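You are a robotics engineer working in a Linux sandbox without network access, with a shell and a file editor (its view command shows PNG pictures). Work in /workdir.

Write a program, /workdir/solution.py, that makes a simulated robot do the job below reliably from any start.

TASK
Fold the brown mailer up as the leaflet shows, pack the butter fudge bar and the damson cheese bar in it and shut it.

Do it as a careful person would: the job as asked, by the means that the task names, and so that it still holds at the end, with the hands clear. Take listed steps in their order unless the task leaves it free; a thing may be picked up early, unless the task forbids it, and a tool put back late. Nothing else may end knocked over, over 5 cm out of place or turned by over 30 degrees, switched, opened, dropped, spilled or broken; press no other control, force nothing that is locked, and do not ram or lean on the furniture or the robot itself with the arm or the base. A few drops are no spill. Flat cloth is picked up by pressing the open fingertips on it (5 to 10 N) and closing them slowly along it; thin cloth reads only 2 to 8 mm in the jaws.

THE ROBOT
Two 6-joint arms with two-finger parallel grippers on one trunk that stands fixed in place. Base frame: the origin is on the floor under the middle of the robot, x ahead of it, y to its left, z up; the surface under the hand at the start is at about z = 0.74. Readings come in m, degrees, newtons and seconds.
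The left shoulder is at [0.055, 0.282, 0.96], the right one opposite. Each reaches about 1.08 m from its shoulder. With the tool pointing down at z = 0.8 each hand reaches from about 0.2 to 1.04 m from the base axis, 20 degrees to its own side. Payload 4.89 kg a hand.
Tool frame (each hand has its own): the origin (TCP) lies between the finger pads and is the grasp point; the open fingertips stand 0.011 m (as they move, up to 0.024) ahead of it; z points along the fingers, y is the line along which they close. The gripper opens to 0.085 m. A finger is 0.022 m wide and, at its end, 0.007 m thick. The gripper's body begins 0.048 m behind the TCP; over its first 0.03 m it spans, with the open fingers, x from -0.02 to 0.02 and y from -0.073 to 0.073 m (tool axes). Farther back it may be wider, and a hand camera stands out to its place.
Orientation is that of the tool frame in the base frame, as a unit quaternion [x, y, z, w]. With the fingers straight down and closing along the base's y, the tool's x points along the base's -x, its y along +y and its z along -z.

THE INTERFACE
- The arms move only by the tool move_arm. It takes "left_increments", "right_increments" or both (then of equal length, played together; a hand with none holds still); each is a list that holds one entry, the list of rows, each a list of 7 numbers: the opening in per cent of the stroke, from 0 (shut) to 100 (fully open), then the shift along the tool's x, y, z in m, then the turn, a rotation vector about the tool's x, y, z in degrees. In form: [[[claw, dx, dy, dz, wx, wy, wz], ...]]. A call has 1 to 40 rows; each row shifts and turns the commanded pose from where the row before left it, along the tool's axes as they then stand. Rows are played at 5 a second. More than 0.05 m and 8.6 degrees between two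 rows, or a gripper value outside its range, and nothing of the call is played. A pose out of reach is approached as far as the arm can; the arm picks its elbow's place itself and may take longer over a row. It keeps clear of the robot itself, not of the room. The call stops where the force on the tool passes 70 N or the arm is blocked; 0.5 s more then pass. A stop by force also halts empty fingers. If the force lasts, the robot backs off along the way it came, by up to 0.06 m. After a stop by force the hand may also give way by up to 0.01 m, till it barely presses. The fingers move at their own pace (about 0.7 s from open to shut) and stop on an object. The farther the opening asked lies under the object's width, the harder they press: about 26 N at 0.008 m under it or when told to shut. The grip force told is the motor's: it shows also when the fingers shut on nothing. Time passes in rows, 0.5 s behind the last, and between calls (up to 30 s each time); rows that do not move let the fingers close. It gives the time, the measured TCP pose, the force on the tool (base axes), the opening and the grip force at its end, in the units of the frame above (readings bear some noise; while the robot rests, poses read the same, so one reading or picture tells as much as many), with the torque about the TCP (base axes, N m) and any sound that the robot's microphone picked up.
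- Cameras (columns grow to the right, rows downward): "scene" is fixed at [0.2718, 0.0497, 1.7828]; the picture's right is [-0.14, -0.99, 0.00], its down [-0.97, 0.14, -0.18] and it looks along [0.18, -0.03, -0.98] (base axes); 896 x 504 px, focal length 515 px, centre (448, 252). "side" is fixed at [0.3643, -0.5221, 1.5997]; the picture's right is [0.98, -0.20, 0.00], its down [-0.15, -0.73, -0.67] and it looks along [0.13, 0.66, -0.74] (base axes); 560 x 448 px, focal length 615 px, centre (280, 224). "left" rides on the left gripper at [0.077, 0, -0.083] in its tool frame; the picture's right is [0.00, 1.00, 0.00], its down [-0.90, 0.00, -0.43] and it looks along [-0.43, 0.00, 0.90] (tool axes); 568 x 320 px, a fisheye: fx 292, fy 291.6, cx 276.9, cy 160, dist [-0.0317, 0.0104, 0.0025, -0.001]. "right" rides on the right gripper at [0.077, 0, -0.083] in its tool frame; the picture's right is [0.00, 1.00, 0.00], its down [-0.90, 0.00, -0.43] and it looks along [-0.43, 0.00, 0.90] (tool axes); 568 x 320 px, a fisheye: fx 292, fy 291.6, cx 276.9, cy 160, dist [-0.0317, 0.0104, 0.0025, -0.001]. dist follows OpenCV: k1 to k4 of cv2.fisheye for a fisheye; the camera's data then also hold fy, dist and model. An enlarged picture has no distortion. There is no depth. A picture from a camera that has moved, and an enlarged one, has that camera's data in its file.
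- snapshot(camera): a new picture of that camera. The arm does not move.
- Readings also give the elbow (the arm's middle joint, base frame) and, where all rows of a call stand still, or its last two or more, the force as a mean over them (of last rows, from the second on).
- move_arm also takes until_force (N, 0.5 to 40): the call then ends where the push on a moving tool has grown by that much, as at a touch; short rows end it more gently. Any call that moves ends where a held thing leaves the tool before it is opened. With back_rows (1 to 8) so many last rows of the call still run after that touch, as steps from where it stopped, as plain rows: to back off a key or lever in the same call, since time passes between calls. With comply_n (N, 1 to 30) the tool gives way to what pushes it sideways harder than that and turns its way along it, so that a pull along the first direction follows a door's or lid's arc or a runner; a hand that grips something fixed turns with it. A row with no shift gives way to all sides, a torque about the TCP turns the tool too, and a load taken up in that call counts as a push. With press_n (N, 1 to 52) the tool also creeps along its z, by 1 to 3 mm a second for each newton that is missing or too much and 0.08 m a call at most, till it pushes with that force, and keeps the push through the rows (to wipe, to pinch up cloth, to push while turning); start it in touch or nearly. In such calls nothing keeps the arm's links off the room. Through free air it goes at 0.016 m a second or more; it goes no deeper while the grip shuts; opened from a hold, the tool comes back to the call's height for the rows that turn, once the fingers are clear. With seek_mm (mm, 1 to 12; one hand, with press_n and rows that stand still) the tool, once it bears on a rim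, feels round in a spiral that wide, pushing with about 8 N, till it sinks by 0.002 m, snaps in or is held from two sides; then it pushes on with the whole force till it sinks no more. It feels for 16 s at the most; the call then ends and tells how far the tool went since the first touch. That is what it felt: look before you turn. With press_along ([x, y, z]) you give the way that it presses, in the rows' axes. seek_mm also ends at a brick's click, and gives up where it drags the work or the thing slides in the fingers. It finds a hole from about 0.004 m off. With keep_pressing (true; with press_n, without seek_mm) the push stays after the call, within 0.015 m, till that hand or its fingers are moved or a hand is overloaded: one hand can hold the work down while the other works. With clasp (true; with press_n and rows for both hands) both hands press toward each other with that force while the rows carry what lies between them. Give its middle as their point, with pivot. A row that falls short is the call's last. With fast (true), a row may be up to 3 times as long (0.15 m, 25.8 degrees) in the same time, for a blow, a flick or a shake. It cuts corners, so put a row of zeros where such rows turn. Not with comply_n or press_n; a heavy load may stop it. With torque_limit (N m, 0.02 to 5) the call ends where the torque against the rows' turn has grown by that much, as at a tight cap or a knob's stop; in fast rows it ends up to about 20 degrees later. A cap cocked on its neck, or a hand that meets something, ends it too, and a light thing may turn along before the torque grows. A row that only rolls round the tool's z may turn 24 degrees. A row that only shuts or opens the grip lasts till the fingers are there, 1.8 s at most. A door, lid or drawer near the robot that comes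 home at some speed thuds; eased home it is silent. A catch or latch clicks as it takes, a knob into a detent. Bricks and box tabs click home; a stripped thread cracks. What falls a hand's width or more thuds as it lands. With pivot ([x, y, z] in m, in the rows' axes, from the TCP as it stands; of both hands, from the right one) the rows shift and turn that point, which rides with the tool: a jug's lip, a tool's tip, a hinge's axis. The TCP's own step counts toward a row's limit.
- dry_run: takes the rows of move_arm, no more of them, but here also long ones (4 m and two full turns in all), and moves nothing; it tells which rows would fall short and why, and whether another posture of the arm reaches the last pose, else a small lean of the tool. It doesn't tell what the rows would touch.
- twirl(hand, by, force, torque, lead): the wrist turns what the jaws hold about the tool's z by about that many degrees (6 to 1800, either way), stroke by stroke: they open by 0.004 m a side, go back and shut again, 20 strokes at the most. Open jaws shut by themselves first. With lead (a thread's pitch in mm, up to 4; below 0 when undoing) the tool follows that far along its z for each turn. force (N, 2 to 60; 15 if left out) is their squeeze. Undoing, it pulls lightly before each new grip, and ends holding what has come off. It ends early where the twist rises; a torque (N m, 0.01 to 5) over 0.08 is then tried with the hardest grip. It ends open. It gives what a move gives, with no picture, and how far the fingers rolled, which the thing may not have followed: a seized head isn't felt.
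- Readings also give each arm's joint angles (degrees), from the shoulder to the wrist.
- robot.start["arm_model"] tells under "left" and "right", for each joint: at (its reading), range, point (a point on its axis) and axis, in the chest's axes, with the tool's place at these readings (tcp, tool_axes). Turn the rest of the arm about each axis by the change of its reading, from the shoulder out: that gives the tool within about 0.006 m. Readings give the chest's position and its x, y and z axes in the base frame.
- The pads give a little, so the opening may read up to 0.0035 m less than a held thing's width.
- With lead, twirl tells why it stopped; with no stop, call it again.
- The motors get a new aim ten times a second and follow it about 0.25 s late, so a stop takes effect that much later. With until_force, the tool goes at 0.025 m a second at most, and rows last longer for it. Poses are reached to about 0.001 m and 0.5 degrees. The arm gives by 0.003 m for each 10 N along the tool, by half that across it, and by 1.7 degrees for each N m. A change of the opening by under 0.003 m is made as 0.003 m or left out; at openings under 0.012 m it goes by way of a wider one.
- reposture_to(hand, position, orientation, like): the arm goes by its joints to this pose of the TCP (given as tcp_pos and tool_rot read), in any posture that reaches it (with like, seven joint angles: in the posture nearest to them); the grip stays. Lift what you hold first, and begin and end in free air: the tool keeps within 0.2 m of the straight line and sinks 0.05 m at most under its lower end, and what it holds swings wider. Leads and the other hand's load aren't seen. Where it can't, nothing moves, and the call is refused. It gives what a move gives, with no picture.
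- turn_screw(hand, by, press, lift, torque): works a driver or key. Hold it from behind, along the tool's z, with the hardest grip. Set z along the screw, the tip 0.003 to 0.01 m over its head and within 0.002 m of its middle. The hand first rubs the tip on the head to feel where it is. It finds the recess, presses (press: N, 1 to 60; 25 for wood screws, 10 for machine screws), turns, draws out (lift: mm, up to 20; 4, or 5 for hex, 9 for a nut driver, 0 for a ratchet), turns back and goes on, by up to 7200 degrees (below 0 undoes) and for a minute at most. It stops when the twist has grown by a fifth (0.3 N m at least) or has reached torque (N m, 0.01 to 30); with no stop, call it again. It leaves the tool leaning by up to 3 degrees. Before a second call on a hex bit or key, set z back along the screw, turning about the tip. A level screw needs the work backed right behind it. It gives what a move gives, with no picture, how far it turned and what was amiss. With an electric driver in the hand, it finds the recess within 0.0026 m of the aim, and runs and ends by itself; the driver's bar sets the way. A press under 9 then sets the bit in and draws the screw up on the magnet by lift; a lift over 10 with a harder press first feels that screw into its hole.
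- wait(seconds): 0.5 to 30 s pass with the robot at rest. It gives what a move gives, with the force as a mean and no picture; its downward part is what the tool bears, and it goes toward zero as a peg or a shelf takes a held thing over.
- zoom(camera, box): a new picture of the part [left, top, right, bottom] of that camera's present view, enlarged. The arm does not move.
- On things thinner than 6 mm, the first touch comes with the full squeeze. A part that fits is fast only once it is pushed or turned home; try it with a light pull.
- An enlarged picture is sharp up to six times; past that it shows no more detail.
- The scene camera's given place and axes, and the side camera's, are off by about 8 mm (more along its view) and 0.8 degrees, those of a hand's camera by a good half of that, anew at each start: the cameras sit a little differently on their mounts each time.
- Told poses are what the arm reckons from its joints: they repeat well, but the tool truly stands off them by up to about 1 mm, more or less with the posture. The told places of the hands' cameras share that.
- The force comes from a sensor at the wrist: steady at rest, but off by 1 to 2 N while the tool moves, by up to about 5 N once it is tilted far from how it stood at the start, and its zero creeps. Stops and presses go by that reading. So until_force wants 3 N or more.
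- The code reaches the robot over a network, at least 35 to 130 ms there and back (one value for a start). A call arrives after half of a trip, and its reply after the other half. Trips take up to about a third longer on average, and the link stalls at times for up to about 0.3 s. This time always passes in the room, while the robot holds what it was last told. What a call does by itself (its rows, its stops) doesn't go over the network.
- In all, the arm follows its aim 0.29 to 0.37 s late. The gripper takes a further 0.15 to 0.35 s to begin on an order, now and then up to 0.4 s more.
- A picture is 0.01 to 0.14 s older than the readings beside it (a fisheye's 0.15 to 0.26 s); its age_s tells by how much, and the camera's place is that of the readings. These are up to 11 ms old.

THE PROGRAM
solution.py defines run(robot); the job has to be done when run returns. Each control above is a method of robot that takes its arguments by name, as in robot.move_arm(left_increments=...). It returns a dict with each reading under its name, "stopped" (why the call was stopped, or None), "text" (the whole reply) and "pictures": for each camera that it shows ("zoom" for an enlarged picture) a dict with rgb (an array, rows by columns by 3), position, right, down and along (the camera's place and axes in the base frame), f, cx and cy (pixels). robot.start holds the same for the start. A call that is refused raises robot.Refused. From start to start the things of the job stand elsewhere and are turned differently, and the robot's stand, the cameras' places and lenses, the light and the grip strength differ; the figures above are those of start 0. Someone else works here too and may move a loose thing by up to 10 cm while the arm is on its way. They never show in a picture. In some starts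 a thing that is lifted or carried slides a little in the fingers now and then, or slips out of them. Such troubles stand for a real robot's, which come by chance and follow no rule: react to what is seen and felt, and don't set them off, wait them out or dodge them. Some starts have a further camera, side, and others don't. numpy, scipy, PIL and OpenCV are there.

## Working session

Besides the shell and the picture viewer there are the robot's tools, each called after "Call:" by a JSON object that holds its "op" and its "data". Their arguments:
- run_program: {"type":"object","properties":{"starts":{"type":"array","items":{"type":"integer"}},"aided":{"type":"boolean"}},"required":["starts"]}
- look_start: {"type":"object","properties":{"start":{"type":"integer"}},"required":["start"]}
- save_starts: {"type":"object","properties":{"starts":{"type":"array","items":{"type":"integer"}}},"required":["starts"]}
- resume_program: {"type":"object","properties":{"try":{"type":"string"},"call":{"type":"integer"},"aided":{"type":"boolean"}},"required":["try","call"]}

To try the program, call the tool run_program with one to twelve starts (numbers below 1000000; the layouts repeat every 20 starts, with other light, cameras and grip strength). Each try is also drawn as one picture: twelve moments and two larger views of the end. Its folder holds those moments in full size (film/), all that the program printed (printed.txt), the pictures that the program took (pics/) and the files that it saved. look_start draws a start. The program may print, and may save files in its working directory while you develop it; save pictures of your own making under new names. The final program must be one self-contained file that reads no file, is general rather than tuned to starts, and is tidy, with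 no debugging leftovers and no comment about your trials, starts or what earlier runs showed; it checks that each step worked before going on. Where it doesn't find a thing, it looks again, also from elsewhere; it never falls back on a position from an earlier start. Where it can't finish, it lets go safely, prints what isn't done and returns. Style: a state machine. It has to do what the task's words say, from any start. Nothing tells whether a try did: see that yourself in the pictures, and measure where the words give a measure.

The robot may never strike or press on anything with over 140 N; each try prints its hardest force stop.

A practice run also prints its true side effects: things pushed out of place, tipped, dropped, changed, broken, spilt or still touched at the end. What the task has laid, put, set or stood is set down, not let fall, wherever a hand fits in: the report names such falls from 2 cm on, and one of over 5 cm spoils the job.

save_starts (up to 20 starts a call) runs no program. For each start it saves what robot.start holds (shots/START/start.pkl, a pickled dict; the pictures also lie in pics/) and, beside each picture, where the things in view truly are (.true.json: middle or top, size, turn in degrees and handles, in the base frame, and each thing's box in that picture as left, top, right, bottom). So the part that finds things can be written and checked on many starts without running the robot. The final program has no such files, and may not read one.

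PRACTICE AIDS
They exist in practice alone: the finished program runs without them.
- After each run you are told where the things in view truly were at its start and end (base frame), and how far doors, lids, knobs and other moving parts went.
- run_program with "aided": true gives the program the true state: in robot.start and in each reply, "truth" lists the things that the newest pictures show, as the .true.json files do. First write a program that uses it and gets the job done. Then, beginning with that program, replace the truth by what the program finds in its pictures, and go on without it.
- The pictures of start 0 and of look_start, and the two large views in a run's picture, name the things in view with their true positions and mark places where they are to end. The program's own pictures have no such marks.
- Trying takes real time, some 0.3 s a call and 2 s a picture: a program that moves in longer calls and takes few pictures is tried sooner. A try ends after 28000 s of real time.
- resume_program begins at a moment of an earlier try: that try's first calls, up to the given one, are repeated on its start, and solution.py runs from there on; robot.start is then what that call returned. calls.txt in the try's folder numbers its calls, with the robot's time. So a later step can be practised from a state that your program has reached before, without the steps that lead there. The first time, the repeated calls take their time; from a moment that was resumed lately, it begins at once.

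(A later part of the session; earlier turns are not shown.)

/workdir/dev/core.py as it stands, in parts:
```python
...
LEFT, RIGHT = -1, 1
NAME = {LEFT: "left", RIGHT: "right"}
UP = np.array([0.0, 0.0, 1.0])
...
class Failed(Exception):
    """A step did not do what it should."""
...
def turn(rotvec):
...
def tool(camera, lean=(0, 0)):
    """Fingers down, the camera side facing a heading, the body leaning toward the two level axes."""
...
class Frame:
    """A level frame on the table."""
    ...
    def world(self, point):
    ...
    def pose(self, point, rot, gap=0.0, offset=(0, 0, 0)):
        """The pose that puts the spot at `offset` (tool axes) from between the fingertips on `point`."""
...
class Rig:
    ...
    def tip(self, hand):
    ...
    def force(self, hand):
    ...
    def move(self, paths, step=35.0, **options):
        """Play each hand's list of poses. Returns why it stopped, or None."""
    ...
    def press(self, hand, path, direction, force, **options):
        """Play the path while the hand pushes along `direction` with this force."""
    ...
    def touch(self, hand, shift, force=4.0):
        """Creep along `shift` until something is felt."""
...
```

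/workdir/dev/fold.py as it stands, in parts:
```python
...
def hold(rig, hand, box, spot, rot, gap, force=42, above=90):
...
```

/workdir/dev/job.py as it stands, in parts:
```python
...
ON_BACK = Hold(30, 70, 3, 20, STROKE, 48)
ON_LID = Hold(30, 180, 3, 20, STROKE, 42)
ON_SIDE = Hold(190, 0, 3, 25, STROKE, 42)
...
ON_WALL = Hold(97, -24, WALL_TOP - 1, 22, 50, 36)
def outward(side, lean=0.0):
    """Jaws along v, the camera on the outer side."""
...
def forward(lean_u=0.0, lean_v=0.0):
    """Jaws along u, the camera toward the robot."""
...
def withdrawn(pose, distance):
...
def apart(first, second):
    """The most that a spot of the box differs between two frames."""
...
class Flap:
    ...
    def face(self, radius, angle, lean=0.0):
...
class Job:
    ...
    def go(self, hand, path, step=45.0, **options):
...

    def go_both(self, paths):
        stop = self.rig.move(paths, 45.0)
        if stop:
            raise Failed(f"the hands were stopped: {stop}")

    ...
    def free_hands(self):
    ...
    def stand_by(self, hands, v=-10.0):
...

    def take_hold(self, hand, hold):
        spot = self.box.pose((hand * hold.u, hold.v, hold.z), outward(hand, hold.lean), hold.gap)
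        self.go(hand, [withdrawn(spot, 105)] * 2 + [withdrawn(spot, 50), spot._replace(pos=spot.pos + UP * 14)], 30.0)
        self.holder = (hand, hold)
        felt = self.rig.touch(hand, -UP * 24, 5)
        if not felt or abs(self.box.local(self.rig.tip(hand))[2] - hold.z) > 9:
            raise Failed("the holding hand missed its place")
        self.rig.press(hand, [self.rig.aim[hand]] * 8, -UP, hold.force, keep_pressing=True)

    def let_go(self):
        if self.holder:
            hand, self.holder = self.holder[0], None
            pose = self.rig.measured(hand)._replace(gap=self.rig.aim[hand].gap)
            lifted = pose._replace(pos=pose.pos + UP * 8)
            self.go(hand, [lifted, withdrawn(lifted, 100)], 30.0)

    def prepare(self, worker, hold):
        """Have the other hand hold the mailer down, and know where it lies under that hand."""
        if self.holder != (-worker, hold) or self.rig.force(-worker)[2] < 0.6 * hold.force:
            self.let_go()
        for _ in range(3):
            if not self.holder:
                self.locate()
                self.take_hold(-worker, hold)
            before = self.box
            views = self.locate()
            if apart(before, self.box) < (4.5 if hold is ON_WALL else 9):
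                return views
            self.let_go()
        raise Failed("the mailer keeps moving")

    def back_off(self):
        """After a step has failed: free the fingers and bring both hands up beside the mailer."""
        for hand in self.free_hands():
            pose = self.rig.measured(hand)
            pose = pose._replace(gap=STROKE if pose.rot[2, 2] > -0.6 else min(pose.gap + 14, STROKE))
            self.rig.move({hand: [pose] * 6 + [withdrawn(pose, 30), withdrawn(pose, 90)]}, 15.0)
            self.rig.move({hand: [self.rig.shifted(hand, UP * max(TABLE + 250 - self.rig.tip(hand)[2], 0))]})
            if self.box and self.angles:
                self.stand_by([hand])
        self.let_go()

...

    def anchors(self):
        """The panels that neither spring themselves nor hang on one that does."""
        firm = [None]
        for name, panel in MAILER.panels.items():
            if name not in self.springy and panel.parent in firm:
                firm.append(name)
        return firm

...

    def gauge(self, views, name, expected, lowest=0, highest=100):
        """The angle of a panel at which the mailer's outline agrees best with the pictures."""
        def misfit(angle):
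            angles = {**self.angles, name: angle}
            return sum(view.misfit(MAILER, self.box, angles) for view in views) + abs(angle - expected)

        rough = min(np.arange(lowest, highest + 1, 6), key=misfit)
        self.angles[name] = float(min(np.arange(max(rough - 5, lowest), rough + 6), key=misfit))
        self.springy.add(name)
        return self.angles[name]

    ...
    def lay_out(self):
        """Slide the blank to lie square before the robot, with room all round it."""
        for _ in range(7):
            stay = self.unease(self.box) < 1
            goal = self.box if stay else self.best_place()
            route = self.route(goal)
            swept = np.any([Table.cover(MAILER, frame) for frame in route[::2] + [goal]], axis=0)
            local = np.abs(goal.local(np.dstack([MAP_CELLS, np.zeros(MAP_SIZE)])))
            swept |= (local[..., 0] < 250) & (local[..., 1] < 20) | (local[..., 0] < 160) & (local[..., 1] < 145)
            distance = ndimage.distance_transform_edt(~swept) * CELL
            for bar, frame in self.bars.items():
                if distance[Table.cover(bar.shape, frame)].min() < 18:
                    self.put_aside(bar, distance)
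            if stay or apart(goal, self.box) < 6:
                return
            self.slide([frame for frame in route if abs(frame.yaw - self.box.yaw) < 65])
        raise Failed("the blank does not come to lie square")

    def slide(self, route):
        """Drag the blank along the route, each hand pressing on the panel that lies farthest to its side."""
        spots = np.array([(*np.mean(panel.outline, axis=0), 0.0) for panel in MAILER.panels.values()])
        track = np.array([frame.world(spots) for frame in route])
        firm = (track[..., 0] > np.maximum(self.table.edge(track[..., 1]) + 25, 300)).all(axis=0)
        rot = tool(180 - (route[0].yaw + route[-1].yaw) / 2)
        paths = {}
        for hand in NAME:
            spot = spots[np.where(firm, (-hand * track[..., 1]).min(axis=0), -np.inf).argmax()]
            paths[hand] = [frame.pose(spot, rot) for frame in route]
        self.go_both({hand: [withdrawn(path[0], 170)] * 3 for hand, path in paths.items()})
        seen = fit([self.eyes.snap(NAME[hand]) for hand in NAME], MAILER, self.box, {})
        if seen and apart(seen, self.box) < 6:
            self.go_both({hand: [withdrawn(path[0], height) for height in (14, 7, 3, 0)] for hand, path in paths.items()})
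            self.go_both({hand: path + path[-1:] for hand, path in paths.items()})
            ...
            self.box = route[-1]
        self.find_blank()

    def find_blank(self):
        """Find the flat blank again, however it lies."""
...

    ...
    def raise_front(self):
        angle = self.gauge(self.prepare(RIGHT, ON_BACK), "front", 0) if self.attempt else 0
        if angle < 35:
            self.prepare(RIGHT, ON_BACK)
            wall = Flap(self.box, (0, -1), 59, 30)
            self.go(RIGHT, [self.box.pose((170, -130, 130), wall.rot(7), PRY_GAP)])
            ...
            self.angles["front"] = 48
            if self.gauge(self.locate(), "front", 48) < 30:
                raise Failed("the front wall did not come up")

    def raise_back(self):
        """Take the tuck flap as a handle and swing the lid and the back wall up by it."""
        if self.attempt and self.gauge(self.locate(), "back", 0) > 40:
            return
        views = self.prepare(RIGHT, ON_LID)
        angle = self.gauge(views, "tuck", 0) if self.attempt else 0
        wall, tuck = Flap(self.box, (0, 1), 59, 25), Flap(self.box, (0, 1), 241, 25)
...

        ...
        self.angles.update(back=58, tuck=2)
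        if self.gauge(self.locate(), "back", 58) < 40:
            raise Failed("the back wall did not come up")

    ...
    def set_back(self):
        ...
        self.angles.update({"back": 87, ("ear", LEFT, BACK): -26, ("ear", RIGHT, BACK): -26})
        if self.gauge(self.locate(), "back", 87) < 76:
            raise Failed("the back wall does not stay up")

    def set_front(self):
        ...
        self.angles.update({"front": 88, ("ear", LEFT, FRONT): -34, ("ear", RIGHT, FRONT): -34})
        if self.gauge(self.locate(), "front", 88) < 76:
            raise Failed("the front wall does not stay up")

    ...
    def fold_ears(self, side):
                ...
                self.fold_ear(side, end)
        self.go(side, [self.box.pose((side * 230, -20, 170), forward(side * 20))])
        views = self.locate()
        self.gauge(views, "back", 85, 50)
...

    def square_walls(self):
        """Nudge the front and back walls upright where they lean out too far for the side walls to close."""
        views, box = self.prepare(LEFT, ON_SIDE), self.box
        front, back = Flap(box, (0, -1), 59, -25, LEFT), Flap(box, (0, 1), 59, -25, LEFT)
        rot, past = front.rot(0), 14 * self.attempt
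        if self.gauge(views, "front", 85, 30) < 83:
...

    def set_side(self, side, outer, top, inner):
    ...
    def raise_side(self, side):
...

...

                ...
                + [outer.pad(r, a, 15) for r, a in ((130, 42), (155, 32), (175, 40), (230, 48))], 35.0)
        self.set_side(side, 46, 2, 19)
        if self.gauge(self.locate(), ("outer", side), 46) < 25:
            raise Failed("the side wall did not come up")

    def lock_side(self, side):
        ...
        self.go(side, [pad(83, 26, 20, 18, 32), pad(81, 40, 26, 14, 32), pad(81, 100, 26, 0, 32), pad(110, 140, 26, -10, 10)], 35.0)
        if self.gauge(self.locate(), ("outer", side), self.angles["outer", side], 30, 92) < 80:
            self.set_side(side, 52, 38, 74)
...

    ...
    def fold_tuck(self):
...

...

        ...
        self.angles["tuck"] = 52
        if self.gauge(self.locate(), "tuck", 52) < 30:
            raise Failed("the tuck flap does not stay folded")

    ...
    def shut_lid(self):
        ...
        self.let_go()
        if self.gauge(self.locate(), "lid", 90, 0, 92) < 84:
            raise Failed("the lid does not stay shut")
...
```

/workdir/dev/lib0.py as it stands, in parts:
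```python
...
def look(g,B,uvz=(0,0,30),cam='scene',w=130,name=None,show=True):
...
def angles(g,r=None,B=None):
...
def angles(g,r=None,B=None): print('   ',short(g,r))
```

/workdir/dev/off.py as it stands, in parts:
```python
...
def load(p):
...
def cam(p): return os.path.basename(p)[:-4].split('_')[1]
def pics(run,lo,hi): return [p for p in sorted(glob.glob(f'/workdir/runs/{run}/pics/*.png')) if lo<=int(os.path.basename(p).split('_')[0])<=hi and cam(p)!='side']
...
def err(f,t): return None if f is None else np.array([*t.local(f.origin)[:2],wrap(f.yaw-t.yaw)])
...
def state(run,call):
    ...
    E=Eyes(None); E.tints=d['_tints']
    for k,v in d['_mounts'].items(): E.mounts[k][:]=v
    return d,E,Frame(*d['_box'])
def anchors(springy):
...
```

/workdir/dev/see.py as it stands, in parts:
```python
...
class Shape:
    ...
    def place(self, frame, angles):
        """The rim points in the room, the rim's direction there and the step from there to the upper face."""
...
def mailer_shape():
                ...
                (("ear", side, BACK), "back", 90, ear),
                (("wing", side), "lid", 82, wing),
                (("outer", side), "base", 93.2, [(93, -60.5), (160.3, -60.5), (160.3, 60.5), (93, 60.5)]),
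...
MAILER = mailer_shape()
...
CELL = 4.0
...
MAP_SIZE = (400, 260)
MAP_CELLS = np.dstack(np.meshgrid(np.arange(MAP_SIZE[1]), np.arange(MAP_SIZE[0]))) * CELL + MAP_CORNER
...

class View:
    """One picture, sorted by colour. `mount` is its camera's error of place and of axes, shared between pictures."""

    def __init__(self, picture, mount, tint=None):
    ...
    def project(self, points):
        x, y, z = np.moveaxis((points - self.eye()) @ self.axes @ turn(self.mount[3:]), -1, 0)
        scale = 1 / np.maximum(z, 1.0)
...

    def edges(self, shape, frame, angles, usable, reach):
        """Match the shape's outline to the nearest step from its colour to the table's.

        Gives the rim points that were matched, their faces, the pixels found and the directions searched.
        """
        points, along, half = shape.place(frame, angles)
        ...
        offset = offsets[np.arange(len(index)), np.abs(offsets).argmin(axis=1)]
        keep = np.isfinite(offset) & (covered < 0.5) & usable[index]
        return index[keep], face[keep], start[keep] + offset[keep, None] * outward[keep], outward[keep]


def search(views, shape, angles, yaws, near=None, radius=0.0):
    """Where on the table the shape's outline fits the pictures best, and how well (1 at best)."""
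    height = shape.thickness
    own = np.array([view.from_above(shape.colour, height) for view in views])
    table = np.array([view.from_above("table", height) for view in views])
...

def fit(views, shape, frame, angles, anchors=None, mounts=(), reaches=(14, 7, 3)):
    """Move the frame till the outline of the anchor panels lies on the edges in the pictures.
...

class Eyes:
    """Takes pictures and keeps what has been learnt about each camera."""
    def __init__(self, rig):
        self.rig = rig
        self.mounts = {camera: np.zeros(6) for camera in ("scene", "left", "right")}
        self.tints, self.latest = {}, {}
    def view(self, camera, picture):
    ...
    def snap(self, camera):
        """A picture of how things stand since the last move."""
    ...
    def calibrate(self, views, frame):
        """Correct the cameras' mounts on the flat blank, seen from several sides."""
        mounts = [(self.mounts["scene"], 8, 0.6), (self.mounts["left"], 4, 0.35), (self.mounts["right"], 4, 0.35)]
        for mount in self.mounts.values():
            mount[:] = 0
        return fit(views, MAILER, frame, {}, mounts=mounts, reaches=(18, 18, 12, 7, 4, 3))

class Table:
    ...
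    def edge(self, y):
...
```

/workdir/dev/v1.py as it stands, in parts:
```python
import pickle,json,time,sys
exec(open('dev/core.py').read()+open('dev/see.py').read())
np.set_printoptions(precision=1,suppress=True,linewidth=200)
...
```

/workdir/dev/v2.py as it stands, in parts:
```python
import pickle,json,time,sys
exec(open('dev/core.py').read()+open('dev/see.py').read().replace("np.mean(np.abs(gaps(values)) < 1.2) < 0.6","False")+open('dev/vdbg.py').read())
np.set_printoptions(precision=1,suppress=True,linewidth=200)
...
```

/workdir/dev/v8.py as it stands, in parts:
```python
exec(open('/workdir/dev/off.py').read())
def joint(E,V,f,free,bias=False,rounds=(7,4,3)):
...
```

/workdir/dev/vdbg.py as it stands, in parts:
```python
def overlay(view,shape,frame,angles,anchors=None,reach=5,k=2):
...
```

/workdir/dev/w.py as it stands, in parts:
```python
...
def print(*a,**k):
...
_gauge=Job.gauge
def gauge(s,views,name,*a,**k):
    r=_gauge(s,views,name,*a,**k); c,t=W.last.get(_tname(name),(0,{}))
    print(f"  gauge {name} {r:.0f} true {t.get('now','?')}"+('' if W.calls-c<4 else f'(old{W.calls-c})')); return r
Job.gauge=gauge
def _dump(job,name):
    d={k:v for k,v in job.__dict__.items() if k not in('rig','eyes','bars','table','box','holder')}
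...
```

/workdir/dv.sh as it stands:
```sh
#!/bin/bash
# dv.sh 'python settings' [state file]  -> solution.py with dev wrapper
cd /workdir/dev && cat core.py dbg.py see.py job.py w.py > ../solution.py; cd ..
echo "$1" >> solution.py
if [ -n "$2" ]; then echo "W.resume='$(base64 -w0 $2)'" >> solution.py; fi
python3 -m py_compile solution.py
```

```bash
cd /workdir && python3 - <<'EOF'
p='dev/see.py'; s=open(p).read()
old=s[s.index("def fit(views"):s.index("class Eyes:")]
new='''def fit(views, shape, frame, angles, loose=(), mounts=(), reaches=(14, 7, 3)):
    """Move the frame till the shape's outline lies on the edges in the pictures.

    The angles of the `loose` panels may give a little, and so may the `mounts`, listed as (mount, spread).
    Gives the frame, or None where too few edges agree to fix it.
    """
    loose = list(loose)
    values = np.concatenate([frame.origin[:2], [frame.yaw], [angles.get(name, 0.0) for name in loose],
                             *(mount for mount, _ in mounts)])
    spread = np.concatenate([[50, 50, 20], np.full(len(loose), 5), *(spread for _, spread in mounts)])
    prior = values.copy()

    def placed(values):
        for number, (mount, _) in enumerate(mounts):
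            mount[:] = values[3 + len(loose):].reshape(len(mounts), -1)[number]
        return Frame(*values[:3], frame.origin[2]), {**angles, **dict(zip(loose, values[3:]))}

    def gaps(values):
        points, _, half = shape.place(*placed(values))
        return np.concatenate([view.gaps(points, half, match) for view, match in zip(views, matches)])

    def errors(values):
        gap = gaps(values)
        return np.concatenate([0.5 * gap / (1 + (gap * 4 / reach) ** 2) ** 0.35, (values - prior) / spread])

    for reach in reaches:
        matches = [view.edges(shape, *placed(values), reach) for view in views]
        if sum(len(match.index) for match in matches) < 15:
            return None
        result = optimize.least_squares(errors, values, x_scale=spread, max_nfev=15)
        values = result.x
    doubt = np.sqrt(np.diag(np.linalg.inv(result.jac.T @ result.jac)))
    if doubt[:3].max() > 3 or np.mean(np.abs(gaps(values)) < 1.5) < 0.6:
        return None
    return placed(values)[0]


'''
s=s.replace(old,new)
s=s.replace('''    def edges(self, shape, frame, angles, usable, reach):
        """Match the shape's outline to the nearest step from its colour to the table's.

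        Gives the rim points that were matched, their faces, the pixels found and the directions searched.
        """''','''    def edges(self, shape, frame, angles, reach):
        """Match the shape's outline to the nearest step from its colour to the table's."""''')
s=s.replace(''' & (covered < 0.5) & usable[index]
        return index[keep], face[keep], start[keep] + offset[keep, None] * outward[keep], outward[keep]
''',''' & (covered < 0.5)
        return Match(index[keep], face[keep], start[keep] + offset[keep, None] * outward[keep], outward[keep])

    def gaps(self, points, half, match):
        """By how many pixels the matched rim points lie outside the edges found."""
        pixels = self.project(points[match.index] + match.face[:, None] * half[match.index])
        return np.sum((pixels - match.pixel) * match.outward, axis=1) - self.mount[6]
''')
s=s.replace("turn(self.mount[3:])","turn(self.mount[3:6])")
s=s.replace('''class View:
    """One picture, sorted by colour. `mount` is its camera's error of place and of axes, shared between pictures."""
''','''# Rim points matched to a picture: which, on which face, the pixels found and the directions searched.
Match = collections.namedtuple("Match", "index face pixel outward")


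class View:
    """One picture, sorted by colour.

    `mount`, shared between the pictures of a camera, is its error of place and of axes and the bias of its edges.
    """
''')
s=s.replace("np.zeros(6) for camera","np.zeros(7) for camera")
old=s[s.index("        mounts = [(self.mounts[\"scene\"], 8"):s.index("        return fit(views, MAILER, frame, {}, mounts")]
new='''        mounts = []
        for camera, mount in self.mounts.items():
            mount[:] = 0
            mounts.append((mount, np.repeat((8, 0.6, 1) if camera == "scene" else (4, 0.35, 1), (3, 3, 1))))
'''
s=s.replace(old,new)
open(p,'w').write(s)

p='dev/job.py'; s=open(p).read()
old=s[s.index("    def prepare(self"):s.index("    def back_off(self")]
new='''    def prepare(self, worker, hold):
        """Have the other hand hold the mailer down, and know where it lies under that hand. Gives the pictures."""
        if self.holder == (-worker, hold) and self.rig.force(-worker)[2] > 0.6 * hold.force:
            views = self.look()
            frame = fit(views, MAILER, self.box, self.angles, self.springy)
            if not frame or apart(frame, self.box) < 8:
                self.box = frame or self.box
                return views
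        for _ in range(3):
            self.let_go()
            self.locate()
            before = self.box
            self.take_hold(-worker, hold)
            views = self.locate()
            if apart(before, self.box) < (5 if hold is ON_WALL else 9):
                return views
        raise Failed("the mailer keeps moving")

'''
s=s.replace(old,new)
old=s[s.index("    def anchors(self"):s.index("    def gauge(self")]
new='''    def look(self, v=-10.0):
        """Pictures of the mailer from the free hands."""
        self.stand_by(self.free_hands(), v)
        return [self.eyes.snap(NAME[hand]) for hand in self.free_hands()]

    def locate(self):
        """Find the mailer again. Gives the pictures."""
        for v in (-10, -70, 40):
            views = self.look(v)
            frame = fit(views, MAILER, self.box, self.angles, self.springy)
            if not frame or apart(frame, self.box) > 8:
                guess = search([self.eyes.snap("scene")] + views, MAILER, self.angles,
                               self.box.yaw + np.arange(-45, 46, 3), self.box, 150)[0]
                frame = fit(views, MAILER, guess, self.angles, self.springy, reaches=(18, 12, 7, 3))
            if frame:
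                self.box = frame
                return views
        raise Failed("the mailer is not to be seen")

'''
s=s.replace(old,new)
for a in ('"front", 48','"back", 87','"front", 88','("outer", side), 46','("outer", side), self.angles','"tuck", 52','("wing", side)'):
    assert f"self.gauge(self.locate(), {a}" in s,a
    s=s.replace(f"self.gauge(self.locate(), {a}",f"self.gauge(self.look(), {a}")
s=s.replace('''forward(side * 20))])
        views = self.locate()''','''forward(side * 20))])
        views = self.look()''')
s=s.replace('''        views = self.locate()
        if min(self.gauge(views, "front", 88''','''        views = self.look()
        if min(self.gauge(views, "front", 88''')
old=s[s.index("    def slide(self, route):"):s.index("    def find_blank(self):")]
new='''    def cage(self, route):
        """Two opposite inner corners of the blank, one for each hand, and how far along the route they serve."""
        def served(corners):
            left, right = (np.array([frame.world(corners[hand]) for frame in route]) for hand in NAME)
            spread = left[:, 1] - right[:, 1]
            fine = (spread > 115) & (np.minimum(left, right)[:, 0] > 270) & (np.abs(yaws - yaws[0]) < 100)
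            count = int(np.argmin(np.append(fine, False)))
            return count, spread[:max(count, 1)].min()

        yaws = np.array([frame.yaw for frame in route])
        corners = max(({hand: np.array([hand * u * 145, hand * v * 60.5, 0]) for hand in NAME}
                       for u in (1, -1) for v in (1, -1)), key=served)
        return corners, route[:max(served(corners)[0], 2)]

    def slide(self, route):
        """Push the blank along, loosely caged between the shut fingertips."""
        corners, route = self.cage(route)
        rot = tool(90 * round((180 - (route[0].yaw + route[-1].yaw) / 2) / 90))
        clear = np.abs(rot) @ (11, 6.5, 0) + 1.5
        spots = {hand: corner + np.sign(corner) * clear for hand, corner in corners.items()}
        track = np.array([frame.world(spot) for frame in route for spot in spots.values()])
        height = 0.5 if (track[:, 0] > self.table.edge(track[:, 1]) + 5).all() else 1.7
        paths = {hand: [frame.pose(spot + UP * height, rot) for frame in route] for hand, spot in spots.items()}
        self.go_both({hand: [withdrawn(path[0], 150)] * 3 for hand, path in paths.items()})
        seen = fit([self.eyes.snap(NAME[hand]) for hand in NAME], MAILER, self.box, {})
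        if seen and apart(seen, self.box) < 6:
            for hand, corner in corners.items():
                beside = spots[hand] + np.sign(corner) * 5
                paths[hand][:0] = [route[0].pose(beside + UP * z, rot) for z in (14, 6, height, height)]
            self.go_both({hand: path[:1] for hand, path in paths.items()})
            self.go_both({hand: path + path[-1:] for hand, path in paths.items()}, 11.0)
            self.go_both({hand: [route[-1].pose(spots[hand] + np.sign(corner) * 3 + UP * z, rot) for z in (2, 12, 100)]
                          for hand, corner in corners.items()})
            self.box = route[-1]
        self.find_blank()

'''
s=s.replace(old,new)
s=s.replace('''    def go_both(self, paths):
        stop = self.rig.move(paths, 45.0)''','''    def go_both(self, paths, step=45.0):
        stop = self.rig.move(paths, step)''')
s=s.replace("self.slide([frame for frame in route if abs(frame.yaw - self.box.yaw) < 65])","self.slide(route)")
s=s.replace("frame)].min() < 18:","frame)].min() < 22:")
s=s.replace('''            distance = ndimage.distance_transform_edt(~swept) * CELL
''','''            for frame in route[::2] * (not stay):
                local = np.abs(frame.local(np.dstack([MAP_CELLS, np.zeros(MAP_SIZE)])))
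                swept |= (local[..., 0] < 175) & (local[..., 1] < 90)
            distance = ndimage.distance_transform_edt(~swept) * CELL
''')
open(p,'w').write(s)

p='dev/vdbg.py'; s=open(p).read()
s=s[:s.index("    usable=")]+'''    m=view.edges(shape,frame,angles,reach); g=view.gaps(pts,half,m)
    for p,d,e in zip(m.pixel,m.outward,g): cv2.line(im,P(p),P(p-d*e*5),(255,0,0) if e<0 else (255,255,0),1)
    return im,g
'''
open(p,'w').write(s)
p='dev/off.py'; s=open(p).read()
s=s.replace("E.mounts[k][:]=v","E.mounts[k][:len(v)]=v"); open(p,'w').write(s)
EOF
cat > dev/v7.py <<'EOF'
exec(open('/workdir/dev/off.py').read())
for run,call,lo,hi in (('030_start8',135,167,204),('030_start6',145,175,216)):
  d,E,B=state(run,call); A=d['angles']; sp=d['springy']|{('outer',-1),('inner',-1)}; ims=[]
  for m in ('left','right'): E.mounts[m][6]=.4
  P=[p for p in pics(run,lo,hi) if cam(p)!='scene']
  for n,p in enumerate(P):
    if n>3: A.update({('outer',-1):46,('top',-1):2,('inner',-1):19})
    v=E.view(cam(p),load(p)); t=time.time(); f=fit([v],MAILER,B,A,sp); im,r=overlay(v,MAILER,B,A,k=1); ims.append(im); print(p[-13:],len(r),err(f,B),round(time.time()-t,1))
EOF
python3 dev/v7.py
```

```text
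/167_left.png 255 [-1.14 -0.25 -0.06] 0.2
/170_left.png 282 [-0.73 -0.43 -0.07] 0.2
171_right.png 324 [-1.15  0.52  0.15] 0.2
/176_left.png 251 [-1.29 -0.17  0.05] 0.2
/187_left.png 131 [-1.5   0.32  0.14] 0.3
/190_left.png 151 [-3.46  0.49  0.21] 0.2
/193_left.png 110 [0.92 1.47 0.  ] 0.4
/196_left.png 126 [-1.6   0.68  0.18] 0.4
/203_left.png 172 [-0.53  0.61  0.07] 0.3
204_right.png 328 [-1.18  1.17  0.22] 0.3
/178_left.png 248 [-1.39 -0.2  -0.05] 0.2
/181_left.png 238 [-0.91 -0.34 -0.1 ] 0.2
182_right.png 316 [-2.57  1.29 -0.02] 0.3
/187_left.png 208 [-1.36  0.23  0.11] 0.2
/198_left.png 103 [-17.11   2.28  -0.29] 0.3
/201_left.png 114 [-16.46   1.39   0.94] 0.3
/204_left.png 112 [-17.11   0.76  -0.11] 0.4
/207_left.png 98 [-17.09   1.63  -0.21] 0.3
/214_left.png 130 [-0.84 -0.12  0.09] 0.3
215_right.png 319 [-2.57  1.83 -0.  ] 0.2
```

```bash
cd /workdir && python3 - <<'EOF'
p='dev/see.py'; s=open(p).read()
s=s.replace('''    def edges(self, shape''','''    def moved_since(self, earlier):
        """Whether the table shows where an earlier picture from the same place had card."""
        bared = (earlier.colours["card"] & self.colours["table"]).astype(np.uint8)
        return np.count_nonzero(cv2.erode(bared, np.ones((3, 3), np.uint8))) > 30

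    def edges(self, shape''')
open(p,'w').write(s)
p='dev/job.py'; s=open(p).read()
old=s[s.index("    def take_hold(self"):s.index("    def let_go(self")]
new='''    def take_hold(self, hand, hold, earlier=None):
        """Press the mailer down. Tells whether it still lies as in the other hand's `earlier` picture."""
        def unmoved():
            return not earlier or not self.eyes.snap(NAME[-hand]).moved_since(earlier)

        spot = self.box.pose((hand * hold.u, hold.v, hold.z), outward(hand, hold.lean), hold.gap)
        self.go(hand, [withdrawn(spot, 105)] * 2)
        if not unmoved():
            return False
        self.go(hand, [withdrawn(spot, 50), spot._replace(pos=spot.pos + UP * 14)], 20.0)
        self.holder = (hand, hold)
        felt = self.rig.touch(hand, -UP * 24, 5)
        if not felt or abs(self.box.local(self.rig.tip(hand))[2] - hold.z) > 9:
            raise Failed("the holding hand missed its place")
        self.rig.press(hand, [self.rig.aim[hand]] * 8, -UP, hold.force, keep_pressing=True)
        return unmoved()

'''
s=s.replace(old,new)
old=s[s.index("    def prepare(self"):s.index("    def back_off(self")]
new='''    def prepare(self, worker, hold):
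        """Have the other hand hold the mailer down, and know where it lies under that hand."""
        if self.holder == (-worker, hold) and self.rig.force(-worker)[2] > 0.6 * hold.force:
            return
        for _ in range(4):
            self.let_go()
            self.locate()
            if self.take_hold(-worker, hold, self.eyes.snap(NAME[worker])):
                return
        raise Failed("the mailer keeps moving")

'''
s=s.replace(old,new)
s=s.replace('''        angle = self.gauge(self.prepare(RIGHT, ON_BACK), "front", 0) if self.attempt else 0
        if angle < 35:
            self.prepare(RIGHT, ON_BACK)
''','''        self.prepare(RIGHT, ON_BACK)
        angle = self.gauge("front", 0) if self.attempt else 0
        if angle < 35:
''')
s=s.replace('''        if self.attempt and self.gauge(self.locate(), "back", 0) > 40:
            return
        views = self.prepare(RIGHT, ON_LID)
''','''        if self.attempt and self.gauge("back", 0) > 40:
            return
        self.prepare(RIGHT, ON_LID)
''')
s=s.replace('''        if self.gauge(self.locate(), "back", 58) < 40:''','''        self.let_go()
        if self.gauge("back", 58) < 40:''')
s=s.replace("self.gauge(self.look(), ","self.gauge(").replace("self.gauge(views, ","self.gauge(").replace("        views = self.look()\n","")
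s=s.replace("        views, box = self.prepare(LEFT, ON_SIDE), self.box\n","        self.prepare(LEFT, ON_SIDE)\n        box = self.box\n").replace("views = self.prepare(","self.prepare(")
s=s.replace('''self.gauge(self.locate(), "lid"''','''self.gauge("lid"''').replace('''        self.let_go()
        if self.gauge("lid"''','''        self.let_go()
        self.locate()
        if self.gauge("lid"''')
s=s.replace('''    def gauge(self, views, name, expected, lowest=0, highest=100):
        """The angle of a panel at which the mailer's outline agrees best with the pictures."""
''','''    def gauge(self, name, expected, lowest=0, highest=100):
        """The angle of a panel at which the mailer's outline agrees best with the pictures."""
        views = self.look()

''')
s=s.replace('''        """Find the mailer again. Gives the pictures."""''','''        """Find the mailer again."""''').replace('''                self.box = frame
                return views
        raise Failed("the mailer is not''','''                self.box = frame
                return
        raise Failed("the mailer is not''')
s=s.replace('''        self.set_side(side, 46, 2, 19)
        if self.gauge(("outer", side), 46) < 25:''','''        self.set_side(side, 40, 1, 18)
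        if self.gauge(("outer", side), 40) < 22:''')
open(p,'w').write(s)
p='dev/w.py'; s=open(p).read()
s=s.replace("def gauge(s,views,name,*a,**k):\n    r=_gauge(s,views,name,*a,**k)","def gauge(s,name,*a,**k):\n    r=_gauge(s,name,*a,**k)")
s=s.replace("def _dump(","""_ms=View.moved_since
def ms(s,e):
    r=_ms(s,e); n=np.count_nonzero(cv2.erode((e.colours["card"]&s.colours["table"]).astype(np.uint8),np.ones((3,3),np.uint8)))
    if n>5: print('  bared',n)
    return r
View.moved_since=ms
def _dump(""")
open(p,'w').write(s)
EOF
grep -n "views" dev/job.py | cut -c1-140; ./dv.sh "W.moves=True"
```

```text
193:            views = self.look(v)
194:            frame = fit(views, MAILER, self.box, self.angles, self.springy)
196:                guess = search([self.eyes.snap("scene")] + views, MAILER, self.angles,
198:                frame = fit(views, MAILER, guess, self.angles, self.springy, reaches=(18, 12, 7, 3))
206:        views = self.look()
210:            return sum(view.misfit(MAILER, self.box, angles) for view in views) + abs(angle - expected)
217:    def find_bar(self, bar, views, near=None, radius=0.0):
218:        guess, score = search(views, bar.shape, {}, np.arange(-90, 90, 6), near, radius)
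224:        views = [self.eyes.view(camera, pictures[camera]) if camera in pictures else self.eyes.snap(camera)
227:        guess, score = search(views, MAILER, {}, yaws)
230:        views = []
234:            views += [self.eyes.snap(NAME[hand]) for hand in NAME]
235:        views.insert(0, self.eyes.snap("scene"))
236:        guess, score = search(views, MAILER, {}, yaws)
237:        self.box = self.eyes.calibrate(views, guess) if score > 0.4 else None
241:            self.bars[bar] = self.find_bar(bar, views) or self.seek_bar(bar)
242:        self.table = Table(views, [(MAILER, self.box)] + [(bar.shape, frame) for bar, frame in self.bars.items()])
350:        views = [self.eyes.snap(NAME[hand]) for hand in NAME]
351:        guess, score = search(views, MAILER, {}, np.arange(-180, 180, 4))
352:        frame = fit(views, MAILER, guess, {}, reaches=(18, 12, 7, 3)) if score > 0.35 else None
```

Call:
{"op": "run_program", "data": {"starts": [2,13,6,19], "aided": true}}

```text
start 2: the program ran to its end; ended at 762 s after 377 calls; force stops 0; side effects: none; picture: runs/031_start2/film.png
truly, at the start (base frame, m): brown mailer middle [0.499, -0.126, 0.741], turned 66.0 degrees; butter fudge bar middle [0.57, 0.188, 0.75], turned -156.0 degrees; brown mailer inside top [0.495, -0.125, 0.743], turned 66.0 degrees; damson cheese bar middle [0.634, -0.382, 0.75], turned -32.0 degrees; brown mailer left front ear middle [0.535, -0.27, 0.741], turned to -0.0 degrees (shut 90.0, open 0.0); brown mailer left inner wall middle [0.418, -0.309, 0.741], turned to 0.0 degrees (shut 90.0, open 0.0); brown mailer left wall top middle [0.433, -0.276, 0.741], turned to 0.0 degrees (shut 90.0, open 0.0); brown mailer front wall middle [0.583, -0.164, 0.741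], turned to 0.0 degrees (shut 90.0, open 0.0); brown mailer right inner wall middle [0.58, 0.057, 0.741], turned to 0.0 degrees (shut 90.0, open 0.0); brown mailer left outer wall middle [0.448, -0.242, 0.741], turned to -0.0 degrees (shut 90.0, open 0.0); brown mailer right wall top middle [0.566, 0.023, 0.741], turned to 0.0 degrees (shut 90.0, open 0.0); brown mailer right outer wall middle [0.551, -0.01, 0.741], turned to -0.0 degrees (shut 90.0, open 0.0); brown mailer right back ear middle [0.463, 0.017, 0.741], turned to 0.0 degrees (shut 90.0, open 0.0); brown mailer right lid wing middle [0.375, 0.046, 0.741], turned to 0.0 degrees (shut 90.0, open 0.0); brown mailer right front ear middle [0.63, -0.057, 0.741], turned to -0.0 degrees (shut 90.0, open 0.0); leaflet middle [0.885, -0.096, 0.873], turned -88.0 degrees
truly, at the end (base frame, m): brown mailer middle [0.457, -0.036, 0.741], turned -85.0 degrees; butter fudge bar middle [0.456, 0.012, 0.753], turned -175.0 degrees; brown mailer inside top [0.461, -0.035, 0.743], turned -85.0 degrees; damson cheese bar middle [0.463, -0.052, 0.753], turned 5.0 degrees; brown mailer right wall top middle [0.465, -0.126, 0.809], turned to 90.3 degrees (shut 90.0, open 0.0); brown mailer left wall top middle [0.449, 0.054, 0.809], turned to 89.2 degrees (shut 90.0, open 0.0); brown mailer right outer wall middle [0.465, -0.129, 0.775], turned to 89.6 degrees (shut 90.0, open 0.0); brown mailer left outer wall middle [0.449, 0.057, 0.775], turned to 89.6 degrees (shut 90.0, open 0.0); brown mailer right lid wing middle [0.464, -0.117, 0.782], turned to 91.8 degrees (shut 90.0, open 0.0); brown mailer right front ear middle [0.432, -0.128, 0.774], turned to 89.5 degrees (shut 90.0, open 0.0); brown mailer right inner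 wall middle [0.464, -0.122, 0.775], turned to 89.1 degrees (shut 90.0, open 0.0); brown mailer left lid wing middle [0.45, 0.045, 0.782], turned to 92.2 degrees (shut 90.0, open 0.0); brown mailer left front ear middle [0.416, 0.051, 0.774], turned to 89.5 degrees (shut 90.0, open 0.0); brown mailer left inner wall middle [0.449, 0.05, 0.776], turned to 90.2 degrees (shut 90.0, open 0.0); brown mailer right back ear middle [0.496, -0.123, 0.773], turned to 89.5 degrees (shut 90.0, open 0.0); brown mailer left back ear middle [0.481, 0.057, 0.773], turned to 89.5 degrees (shut 90.0, open 0.0)
truly, parts that move: brown mailer left front ear turns from 90 (shut) to 0 (open) degrees: -0 at the start, -68.8 to 157.2 on the way, 89.5 at the end; brown mailer left inner wall turns from 90 (shut) to 0 (open) degrees: 0 at the start, 0 to 109.4 on the way, 90.2 at the end; brown mailer left wall top turns from 90 (shut) to 0 (open) degrees: 0 at the start, -1 to 90.1 on the way, 89.2 at the end; brown mailer front wall turns from 90 (shut) to 0 (open) degrees: 0 at the start, -0.1 to 160.8 on the way, 89.3 at the end; brown mailer right inner wall turns from 90 (shut) to 0 (open) degrees: 0 at the start, 0 to 109.7 on the way, 89.1 at the end; brown mailer left outer wall turns from 90 (shut) to 0 (open) degrees: -0 at the start, -1.9 to 90.4 on the way, 89.6 at the end; brown mailer right wall top turns from 90 (shut) to 0 (open) degrees: 0 at the start, -0.7 to 94 on the way, 90.3 at the end; brown mailer right outer wall turns from 90 (shut) to 0 (open) degrees: -0 at the start, -0.1 to 90.4 on the way, 89.6 at the end

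start 13: the program ran to its end; ended at 289 s after 162 calls; force stops 0; side effects: none; picture: runs/031_start13/film.png
truly, at the start (base frame, m): brown mailer middle [0.381, -0.046, 0.741], turned -59.0 degrees; butter fudge bar middle [0.53, 0.222, 0.75], turned 154.0 degrees; brown mailer inside top [0.385, -0.044, 0.743], turned -59.0 degrees; damson cheese bar middle [0.513, -0.349, 0.75], turned -139.0 degrees; brown mailer right inner wall middle [0.486, -0.217, 0.741], turned to 0.0 degrees (shut 90.0, open 0.0); brown mailer left lid wing middle [0.483, 0.141, 0.741], turned to 0.0 degrees (shut 90.0, open 0.0); brown mailer tuck flap middle [0.612, 0.095, 0.741], turned to -0.0 degrees (shut 90.0, open 0.0); brown mailer lid middle [0.538, 0.05, 0.741], turned to -0.0 degrees (shut 90.0, open 0.0); brown mailer right wall top middle [0.467, -0.186, 0.741], turned to 0.0 degrees (shut 90.0, open 0.0); brown mailer left back ear middle [0.399, 0.101, 0.741], turned to 0.0 degrees (shut 90.0, open 0.0); brown mailer right outer wall middle [0.448, -0.154, 0.741], turned to -0.0 degrees (shut 90.0, open 0.0); brown mailer back wall middle [0.461, 0.002, 0.741], turned to -0.0 degrees (shut 90.0, open 0.0); leaflet middle [0.802, 0.044, 0.873], turned -76.0 degrees; brown mailer right back ear middle [0.52, -0.098, 0.741], turned to 0.0 degrees (shut 90.0, open 0.0); brown mailer right lid wing middle [0.594, -0.041, 0.741], turned to 0.0 degrees (shut 90.0, open 0.0); brown mailer right front ear middle [0.364, -0.193, 0.741], turned to -0.0 degrees (shut 90.0, open 0.0)
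truly, at the end (base frame, m): brown mailer middle [0.39, -0.03, 0.742], turned -88.0 degrees; butter fudge bar middle [0.543, 0.256, 0.75], turned 154.0 degrees; brown mailer inside top [0.394, -0.03, 0.743], turned -88.0 degrees; damson cheese bar middle [0.513, -0.349, 0.75], turned -139.0 degrees; brown mailer left inner wall middle [0.384, 0.17, 0.741], turned to 0.3 degrees (shut 90.0, open 0.0); brown mailer left wall top middle [0.385, 0.134, 0.742], turned to -0.3 degrees (shut 90.0, open 0.0); brown mailer left lid wing middle [0.46, 0.079, 0.866], turned to 0.2 degrees (shut 90.0, open 0.0); brown mailer left outer wall middle [0.386, 0.097, 0.742], turned to 0.0 degrees (shut 90.0, open 0.0); brown mailer left front ear middle [0.313, 0.08, 0.773], turned to -31.8 degrees (shut 90.0, open 0.0); brown mailer left back ear middle [0.462, 0.086, 0.772], turned to -28.1 degrees (shut 90.0, open 0.0); brown mailer right lid wing middle [0.467, -0.134, 0.865], turned to 0.1 degrees (shut 90.0, open 0.0); brown mailer right inner wall middle [0.396, -0.23, 0.742], turned to -0.0 degrees (shut 90.0, open 0.0); brown mailer right wall top middle [0.395, -0.194, 0.742], turned to -0.0 degrees (shut 90.0, open 0.0); brown mailer lid middle [0.463, -0.028, 0.865], turned to 1.0 degrees (shut 90.0, open 0.0); brown mailer right front ear middle [0.319, -0.144, 0.773], turned to -31.9 degrees (shut 90.0, open 0.0); brown mailer right back ear middle [0.43, -0.122, 0.777], turned to 83.2 degrees (shut 90.0, open 0.0)
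truly, parts that move: brown mailer right inner wall turns from 90 (shut) to 0 (open) degrees: 0 at the start, 0 to 0 on the way, -0 at the end; brown mailer left lid wing turns from 90 (shut) to 0 (open) degrees: 0 at the start, 0 to 0.2 on the way, 0.2 at the end; brown mailer tuck flap turns from 90 (shut) to 0 (open) degrees: -0 at the start, -41.8 to 70.1 on the way, 1.6 at the end; brown mailer lid turns from 90 (shut) to 0 (open) degrees: -0 at the start, -0 to 3.9 on the way, 1 at the end; brown mailer right wall top turns from 90 (shut) to 0 (open) degrees: 0 at the start, 0 to 0 on the way, -0 at the end; brown mailer left back ear turns from 90 (shut) to 0 (open) degrees: 0 at the start, -56.2 to 0.1 on the way, -28.1 at the end; brown mailer right outer wall turns from 90 (shut) to 0 (open) degrees: -0 at the start, -0 to 0.2 on the way, 0 at the end; brown mailer back wall turns from 90 (shut) to 0 (open) degrees: -0 at the start, -0 to 157.5 on the way, 82.8 at the end

start 6: the program ran to its end; ended at 654 s after 321 calls; force stops 0; side effects: none; picture: runs/031_start6/film.png
truly, at the start (base frame, m): brown mailer middle [0.554, -0.071, 0.741], turned -118.0 degrees; butter fudge bar middle [0.709, 0.405, 0.75], turned -54.0 degrees; brown mailer inside top [0.557, -0.073, 0.743], turned -118.0 degrees; damson cheese bar middle [0.829, -0.315, 0.75], turned -175.0 degrees; brown mailer right lid wing middle [0.665, -0.252, 0.741], turned to 0.0 degrees (shut 90.0, open 0.0); brown mailer right back ear middle [0.579, -0.217, 0.741], turned to 0.0 degrees (shut 90.0, open 0.0); brown mailer left inner wall middle [0.648, 0.105, 0.741], turned to 0.0 degrees (shut 90.0, open 0.0); brown mailer tuck flap middle [0.793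, -0.199, 0.741], turned to -0.0 degrees (shut 90.0, open 0.0); brown mailer lid middle [0.716, -0.158, 0.741], turned to -0.0 degrees (shut 90.0, open 0.0); brown mailer left wall top middle [0.631, 0.073, 0.741], turned to 0.0 degrees (shut 90.0, open 0.0); brown mailer right inner wall middle [0.459, -0.248, 0.741], turned to 0.0 degrees (shut 90.0, open 0.0); brown mailer right wall top middle [0.477, -0.216, 0.741], turned to -0.0 degrees (shut 90.0, open 0.0); brown mailer left outer wall middle [0.614, 0.041, 0.741], turned to -0.0 degrees (shut 90.0, open 0.0); brown mailer right outer wall middle [0.494, -0.183, 0.741], turned to -0.0 degrees (shut 90.0, open 0.0); brown mailer left front ear middle [0.528, 0.074, 0.741], turned to -0.0 degrees (shut 90.0, open 0.0); brown mailer back wall middle [0.636, -0.115, 0.741], turned to -0.0 degrees (shut 90.0, open 0.0)
truly, at the end (base frame, m): brown mailer middle [0.526, -0.038, 0.741], turned -96.0 degrees; butter fudge bar middle [0.537, 0.008, 0.753], turned -6.0 degrees; brown mailer inside top [0.53, -0.039, 0.743], turned -96.0 degrees; damson cheese bar middle [0.529, -0.056, 0.753], turned 174.0 degrees; brown mailer right wall top middle [0.516, -0.128, 0.809], turned to 85.9 degrees (shut 90.0, open 0.0); brown mailer left wall top middle [0.536, 0.051, 0.809], turned to 86.1 degrees (shut 90.0, open 0.0); brown mailer right outer wall middle [0.516, -0.131, 0.775], turned to 89.6 degrees (shut 90.0, open 0.0); brown mailer left outer wall middle [0.536, 0.055, 0.775], turned to 89.6 degrees (shut 90.0, open 0.0); brown mailer right lid wing middle [0.518, -0.119, 0.781], turned to 91.3 degrees (shut 90.0, open 0.0); brown mailer left lid wing middle [0.536, 0.043, 0.781], turned to 90.9 degrees (shut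 90.0, open 0.0); brown mailer right front ear middle [0.483, -0.124, 0.774], turned to 89.5 degrees (shut 90.0, open 0.0); brown mailer right inner wall middle [0.517, -0.124, 0.776], turned to 93.5 degrees (shut 90.0, open 0.0); brown mailer left front ear middle [0.503, 0.055, 0.774], turned to 89.5 degrees (shut 90.0, open 0.0); brown mailer left inner wall middle [0.536, 0.047, 0.776], turned to 93.3 degrees (shut 90.0, open 0.0); brown mailer left back ear middle [0.568, 0.048, 0.773], turned to 89.5 degrees (shut 90.0, open 0.0); brown mailer right back ear middle [0.548, -0.131, 0.773], turned to 89.5 degrees (shut 90.0, open 0.0)
truly, parts that move: brown mailer right lid wing turns from 90 (shut) to 0 (open) degrees: 0 at the start, 0 to 166.9 on the way, 91.3 at the end; brown mailer right back ear turns from 90 (shut) to 0 (open) degrees: 0 at the start, -65.3 to 157 on the way, 89.5 at the end; brown mailer left inner wall turns from 90 (shut) to 0 (open) degrees: 0 at the start, 0 to 127.4 on the way, 93.3 at the end; brown mailer tuck flap turns from 90 (shut) to 0 (open) degrees: -0 at the start, -42.1 to 114.2 on the way, 88.6 at the end; brown mailer lid turns from 90 (shut) to 0 (open) degrees: -0 at the start, -1 to 91 on the way, 91 at the end; brown mailer left wall top turns from 90 (shut) to 0 (open) degrees: 0 at the start, -0.4 to 87 on the way, 86.1 at the end; brown mailer right inner wall turns from 90 (shut) to 0 (open) degrees: 0 at the start, 0 to 130 on the way, 93.5 at the end; brown mailer right wall top turns from 90 (shut) to 0 (open) degrees: -0 at the start, -0.3 to 86.7 on the way, 85.9 at the end

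start 19: the program ran to its end; ended at 773 s after 396 calls; force stops 1, the hardest at 70 N; side effects: none; picture: runs/031_start19/film.png
truly, at the start (base frame, m): brown mailer middle [0.522, -0.148, 0.741], turned 24.0 degrees; butter fudge bar middle [0.581, 0.275, 0.75], turned 5.0 degrees; brown mailer inside top [0.52, -0.144, 0.743], turned 24.0 degrees; damson cheese bar middle [0.684, -0.334, 0.75], turned 31.0 degrees; brown mailer right lid wing middle [0.546, 0.064, 0.741], turned to 0.0 degrees (shut 90.0, open 0.0); brown mailer right back ear middle [0.592, -0.017, 0.741], turned to 0.0 degrees (shut 90.0, open 0.0); brown mailer lid middle [0.448, 0.02, 0.741], turned to -0.0 degrees (shut 90.0, open 0.0); brown mailer tuck flap middle [0.413, 0.1, 0.741], turned to -0.0 degrees (shut 90.0, open 0.0); brown mailer back wall middle [0.485, -0.063, 0.741], turned to -0.0 degrees (shut 90.0, open 0.0); brown mailer front wall middle [0.559, -0.232, 0.741], turned to 0.0 degrees (shut 90.0, open 0.0); brown mailer right outer wall middle [0.638, -0.097, 0.741], turned to -0.0 degrees (shut 90.0, open 0.0); brown mailer right front ear middle [0.665, -0.184, 0.741], turned to -0.0 degrees (shut 90.0, open 0.0); brown mailer right wall top middle [0.672, -0.082, 0.741], turned to 0.0 degrees (shut 90.0, open 0.0); brown mailer right inner wall middle [0.705, -0.067, 0.741], turned to 0.0 degrees (shut 90.0, open 0.0); brown mailer left front ear middle [0.452, -0.278, 0.741], turned to -0.0 degrees (shut 90.0, open 0.0); brown mailer left lid wing middle [0.35, -0.022, 0.741], turned to 0.0 degrees (shut 90.0, open 0.0)
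truly, at the end (base frame, m): brown mailer middle [0.481, -0.042, 0.741], turned -91.0 degrees; butter fudge bar middle [0.483, 0.005, 0.753], turned 0.0 degrees; brown mailer inside top [0.485, -0.042, 0.743], turned -91.0 degrees; damson cheese bar middle [0.484, -0.059, 0.753], turned -1.0 degrees; brown mailer right lid wing middle [0.512, -0.124, 0.865], turned to 91.6 degrees (shut 90.0, open 0.0); brown mailer right inner wall middle [0.48, -0.165, 0.81], turned to 50.9 degrees (shut 90.0, open 0.0); brown mailer right wall top middle [0.479, -0.189, 0.785], turned to 50.4 degrees (shut 90.0, open 0.0); brown mailer right front ear middle [0.447, -0.134, 0.774], turned to 84.7 degrees (shut 90.0, open 0.0); brown mailer right outer wall middle [0.48, -0.162, 0.762], turned to 36.4 degrees (shut 90.0, open 0.0); brown mailer right back ear middle [0.513, -0.134, 0.774], turned to 85.7 degrees (shut 90.0, open 0.0); brown mailer tuck flap middle [0.514, -0.042, 0.943], turned to 46.0 degrees (shut 90.0, open 0.0); brown mailer lid middle [0.538, -0.043, 0.866], turned to 1.6 degrees (shut 90.0, open 0.0); brown mailer left lid wing middle [0.514, 0.038, 0.866], turned to 92.8 degrees (shut 90.0, open 0.0); brown mailer front wall middle [0.422, -0.041, 0.775], turned to 89.5 degrees (shut 90.0, open 0.0); brown mailer left wall top middle [0.482, 0.048, 0.809], turned to 80.1 degrees (shut 90.0, open 0.0); brown mailer back wall middle [0.54, -0.043, 0.775], turned to 90.3 degrees (shut 90.0, open 0.0)
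truly, parts that move: brown mailer right lid wing turns from 90 (shut) to 0 (open) degrees: 0 at the start, 0 to 167.9 on the way, 91.6 at the end; brown mailer right back ear turns from 90 (shut) to 0 (open) degrees: 0 at the start, -60.1 to 156.3 on the way, 85.7 at the end; brown mailer lid turns from 90 (shut) to 0 (open) degrees: -0 at the start, -8.9 to 9.1 on the way, 1.6 at the end; brown mailer tuck flap turns from 90 (shut) to 0 (open) degrees: -0 at the start, -41.5 to 96.3 on the way, 46 at the end; brown mailer back wall turns from 90 (shut) to 0 (open) degrees: -0 at the start, -0 to 158.7 on the way, 90.3 at the end; brown mailer front wall turns from 90 (shut) to 0 (open) degrees: 0 at the start, 0 to 159.6 on the way, 89.5 at the end; brown mailer right outer wall turns from 90 (shut) to 0 (open) degrees: -0 at the start, -0.1 to 90.4 on the way, 36.4 at the end; brown mailer right front ear turns from 90 (shut) to 0 (open) degrees: -0 at the start, -64 to 157.8 on the way, 84.7 at the end
```

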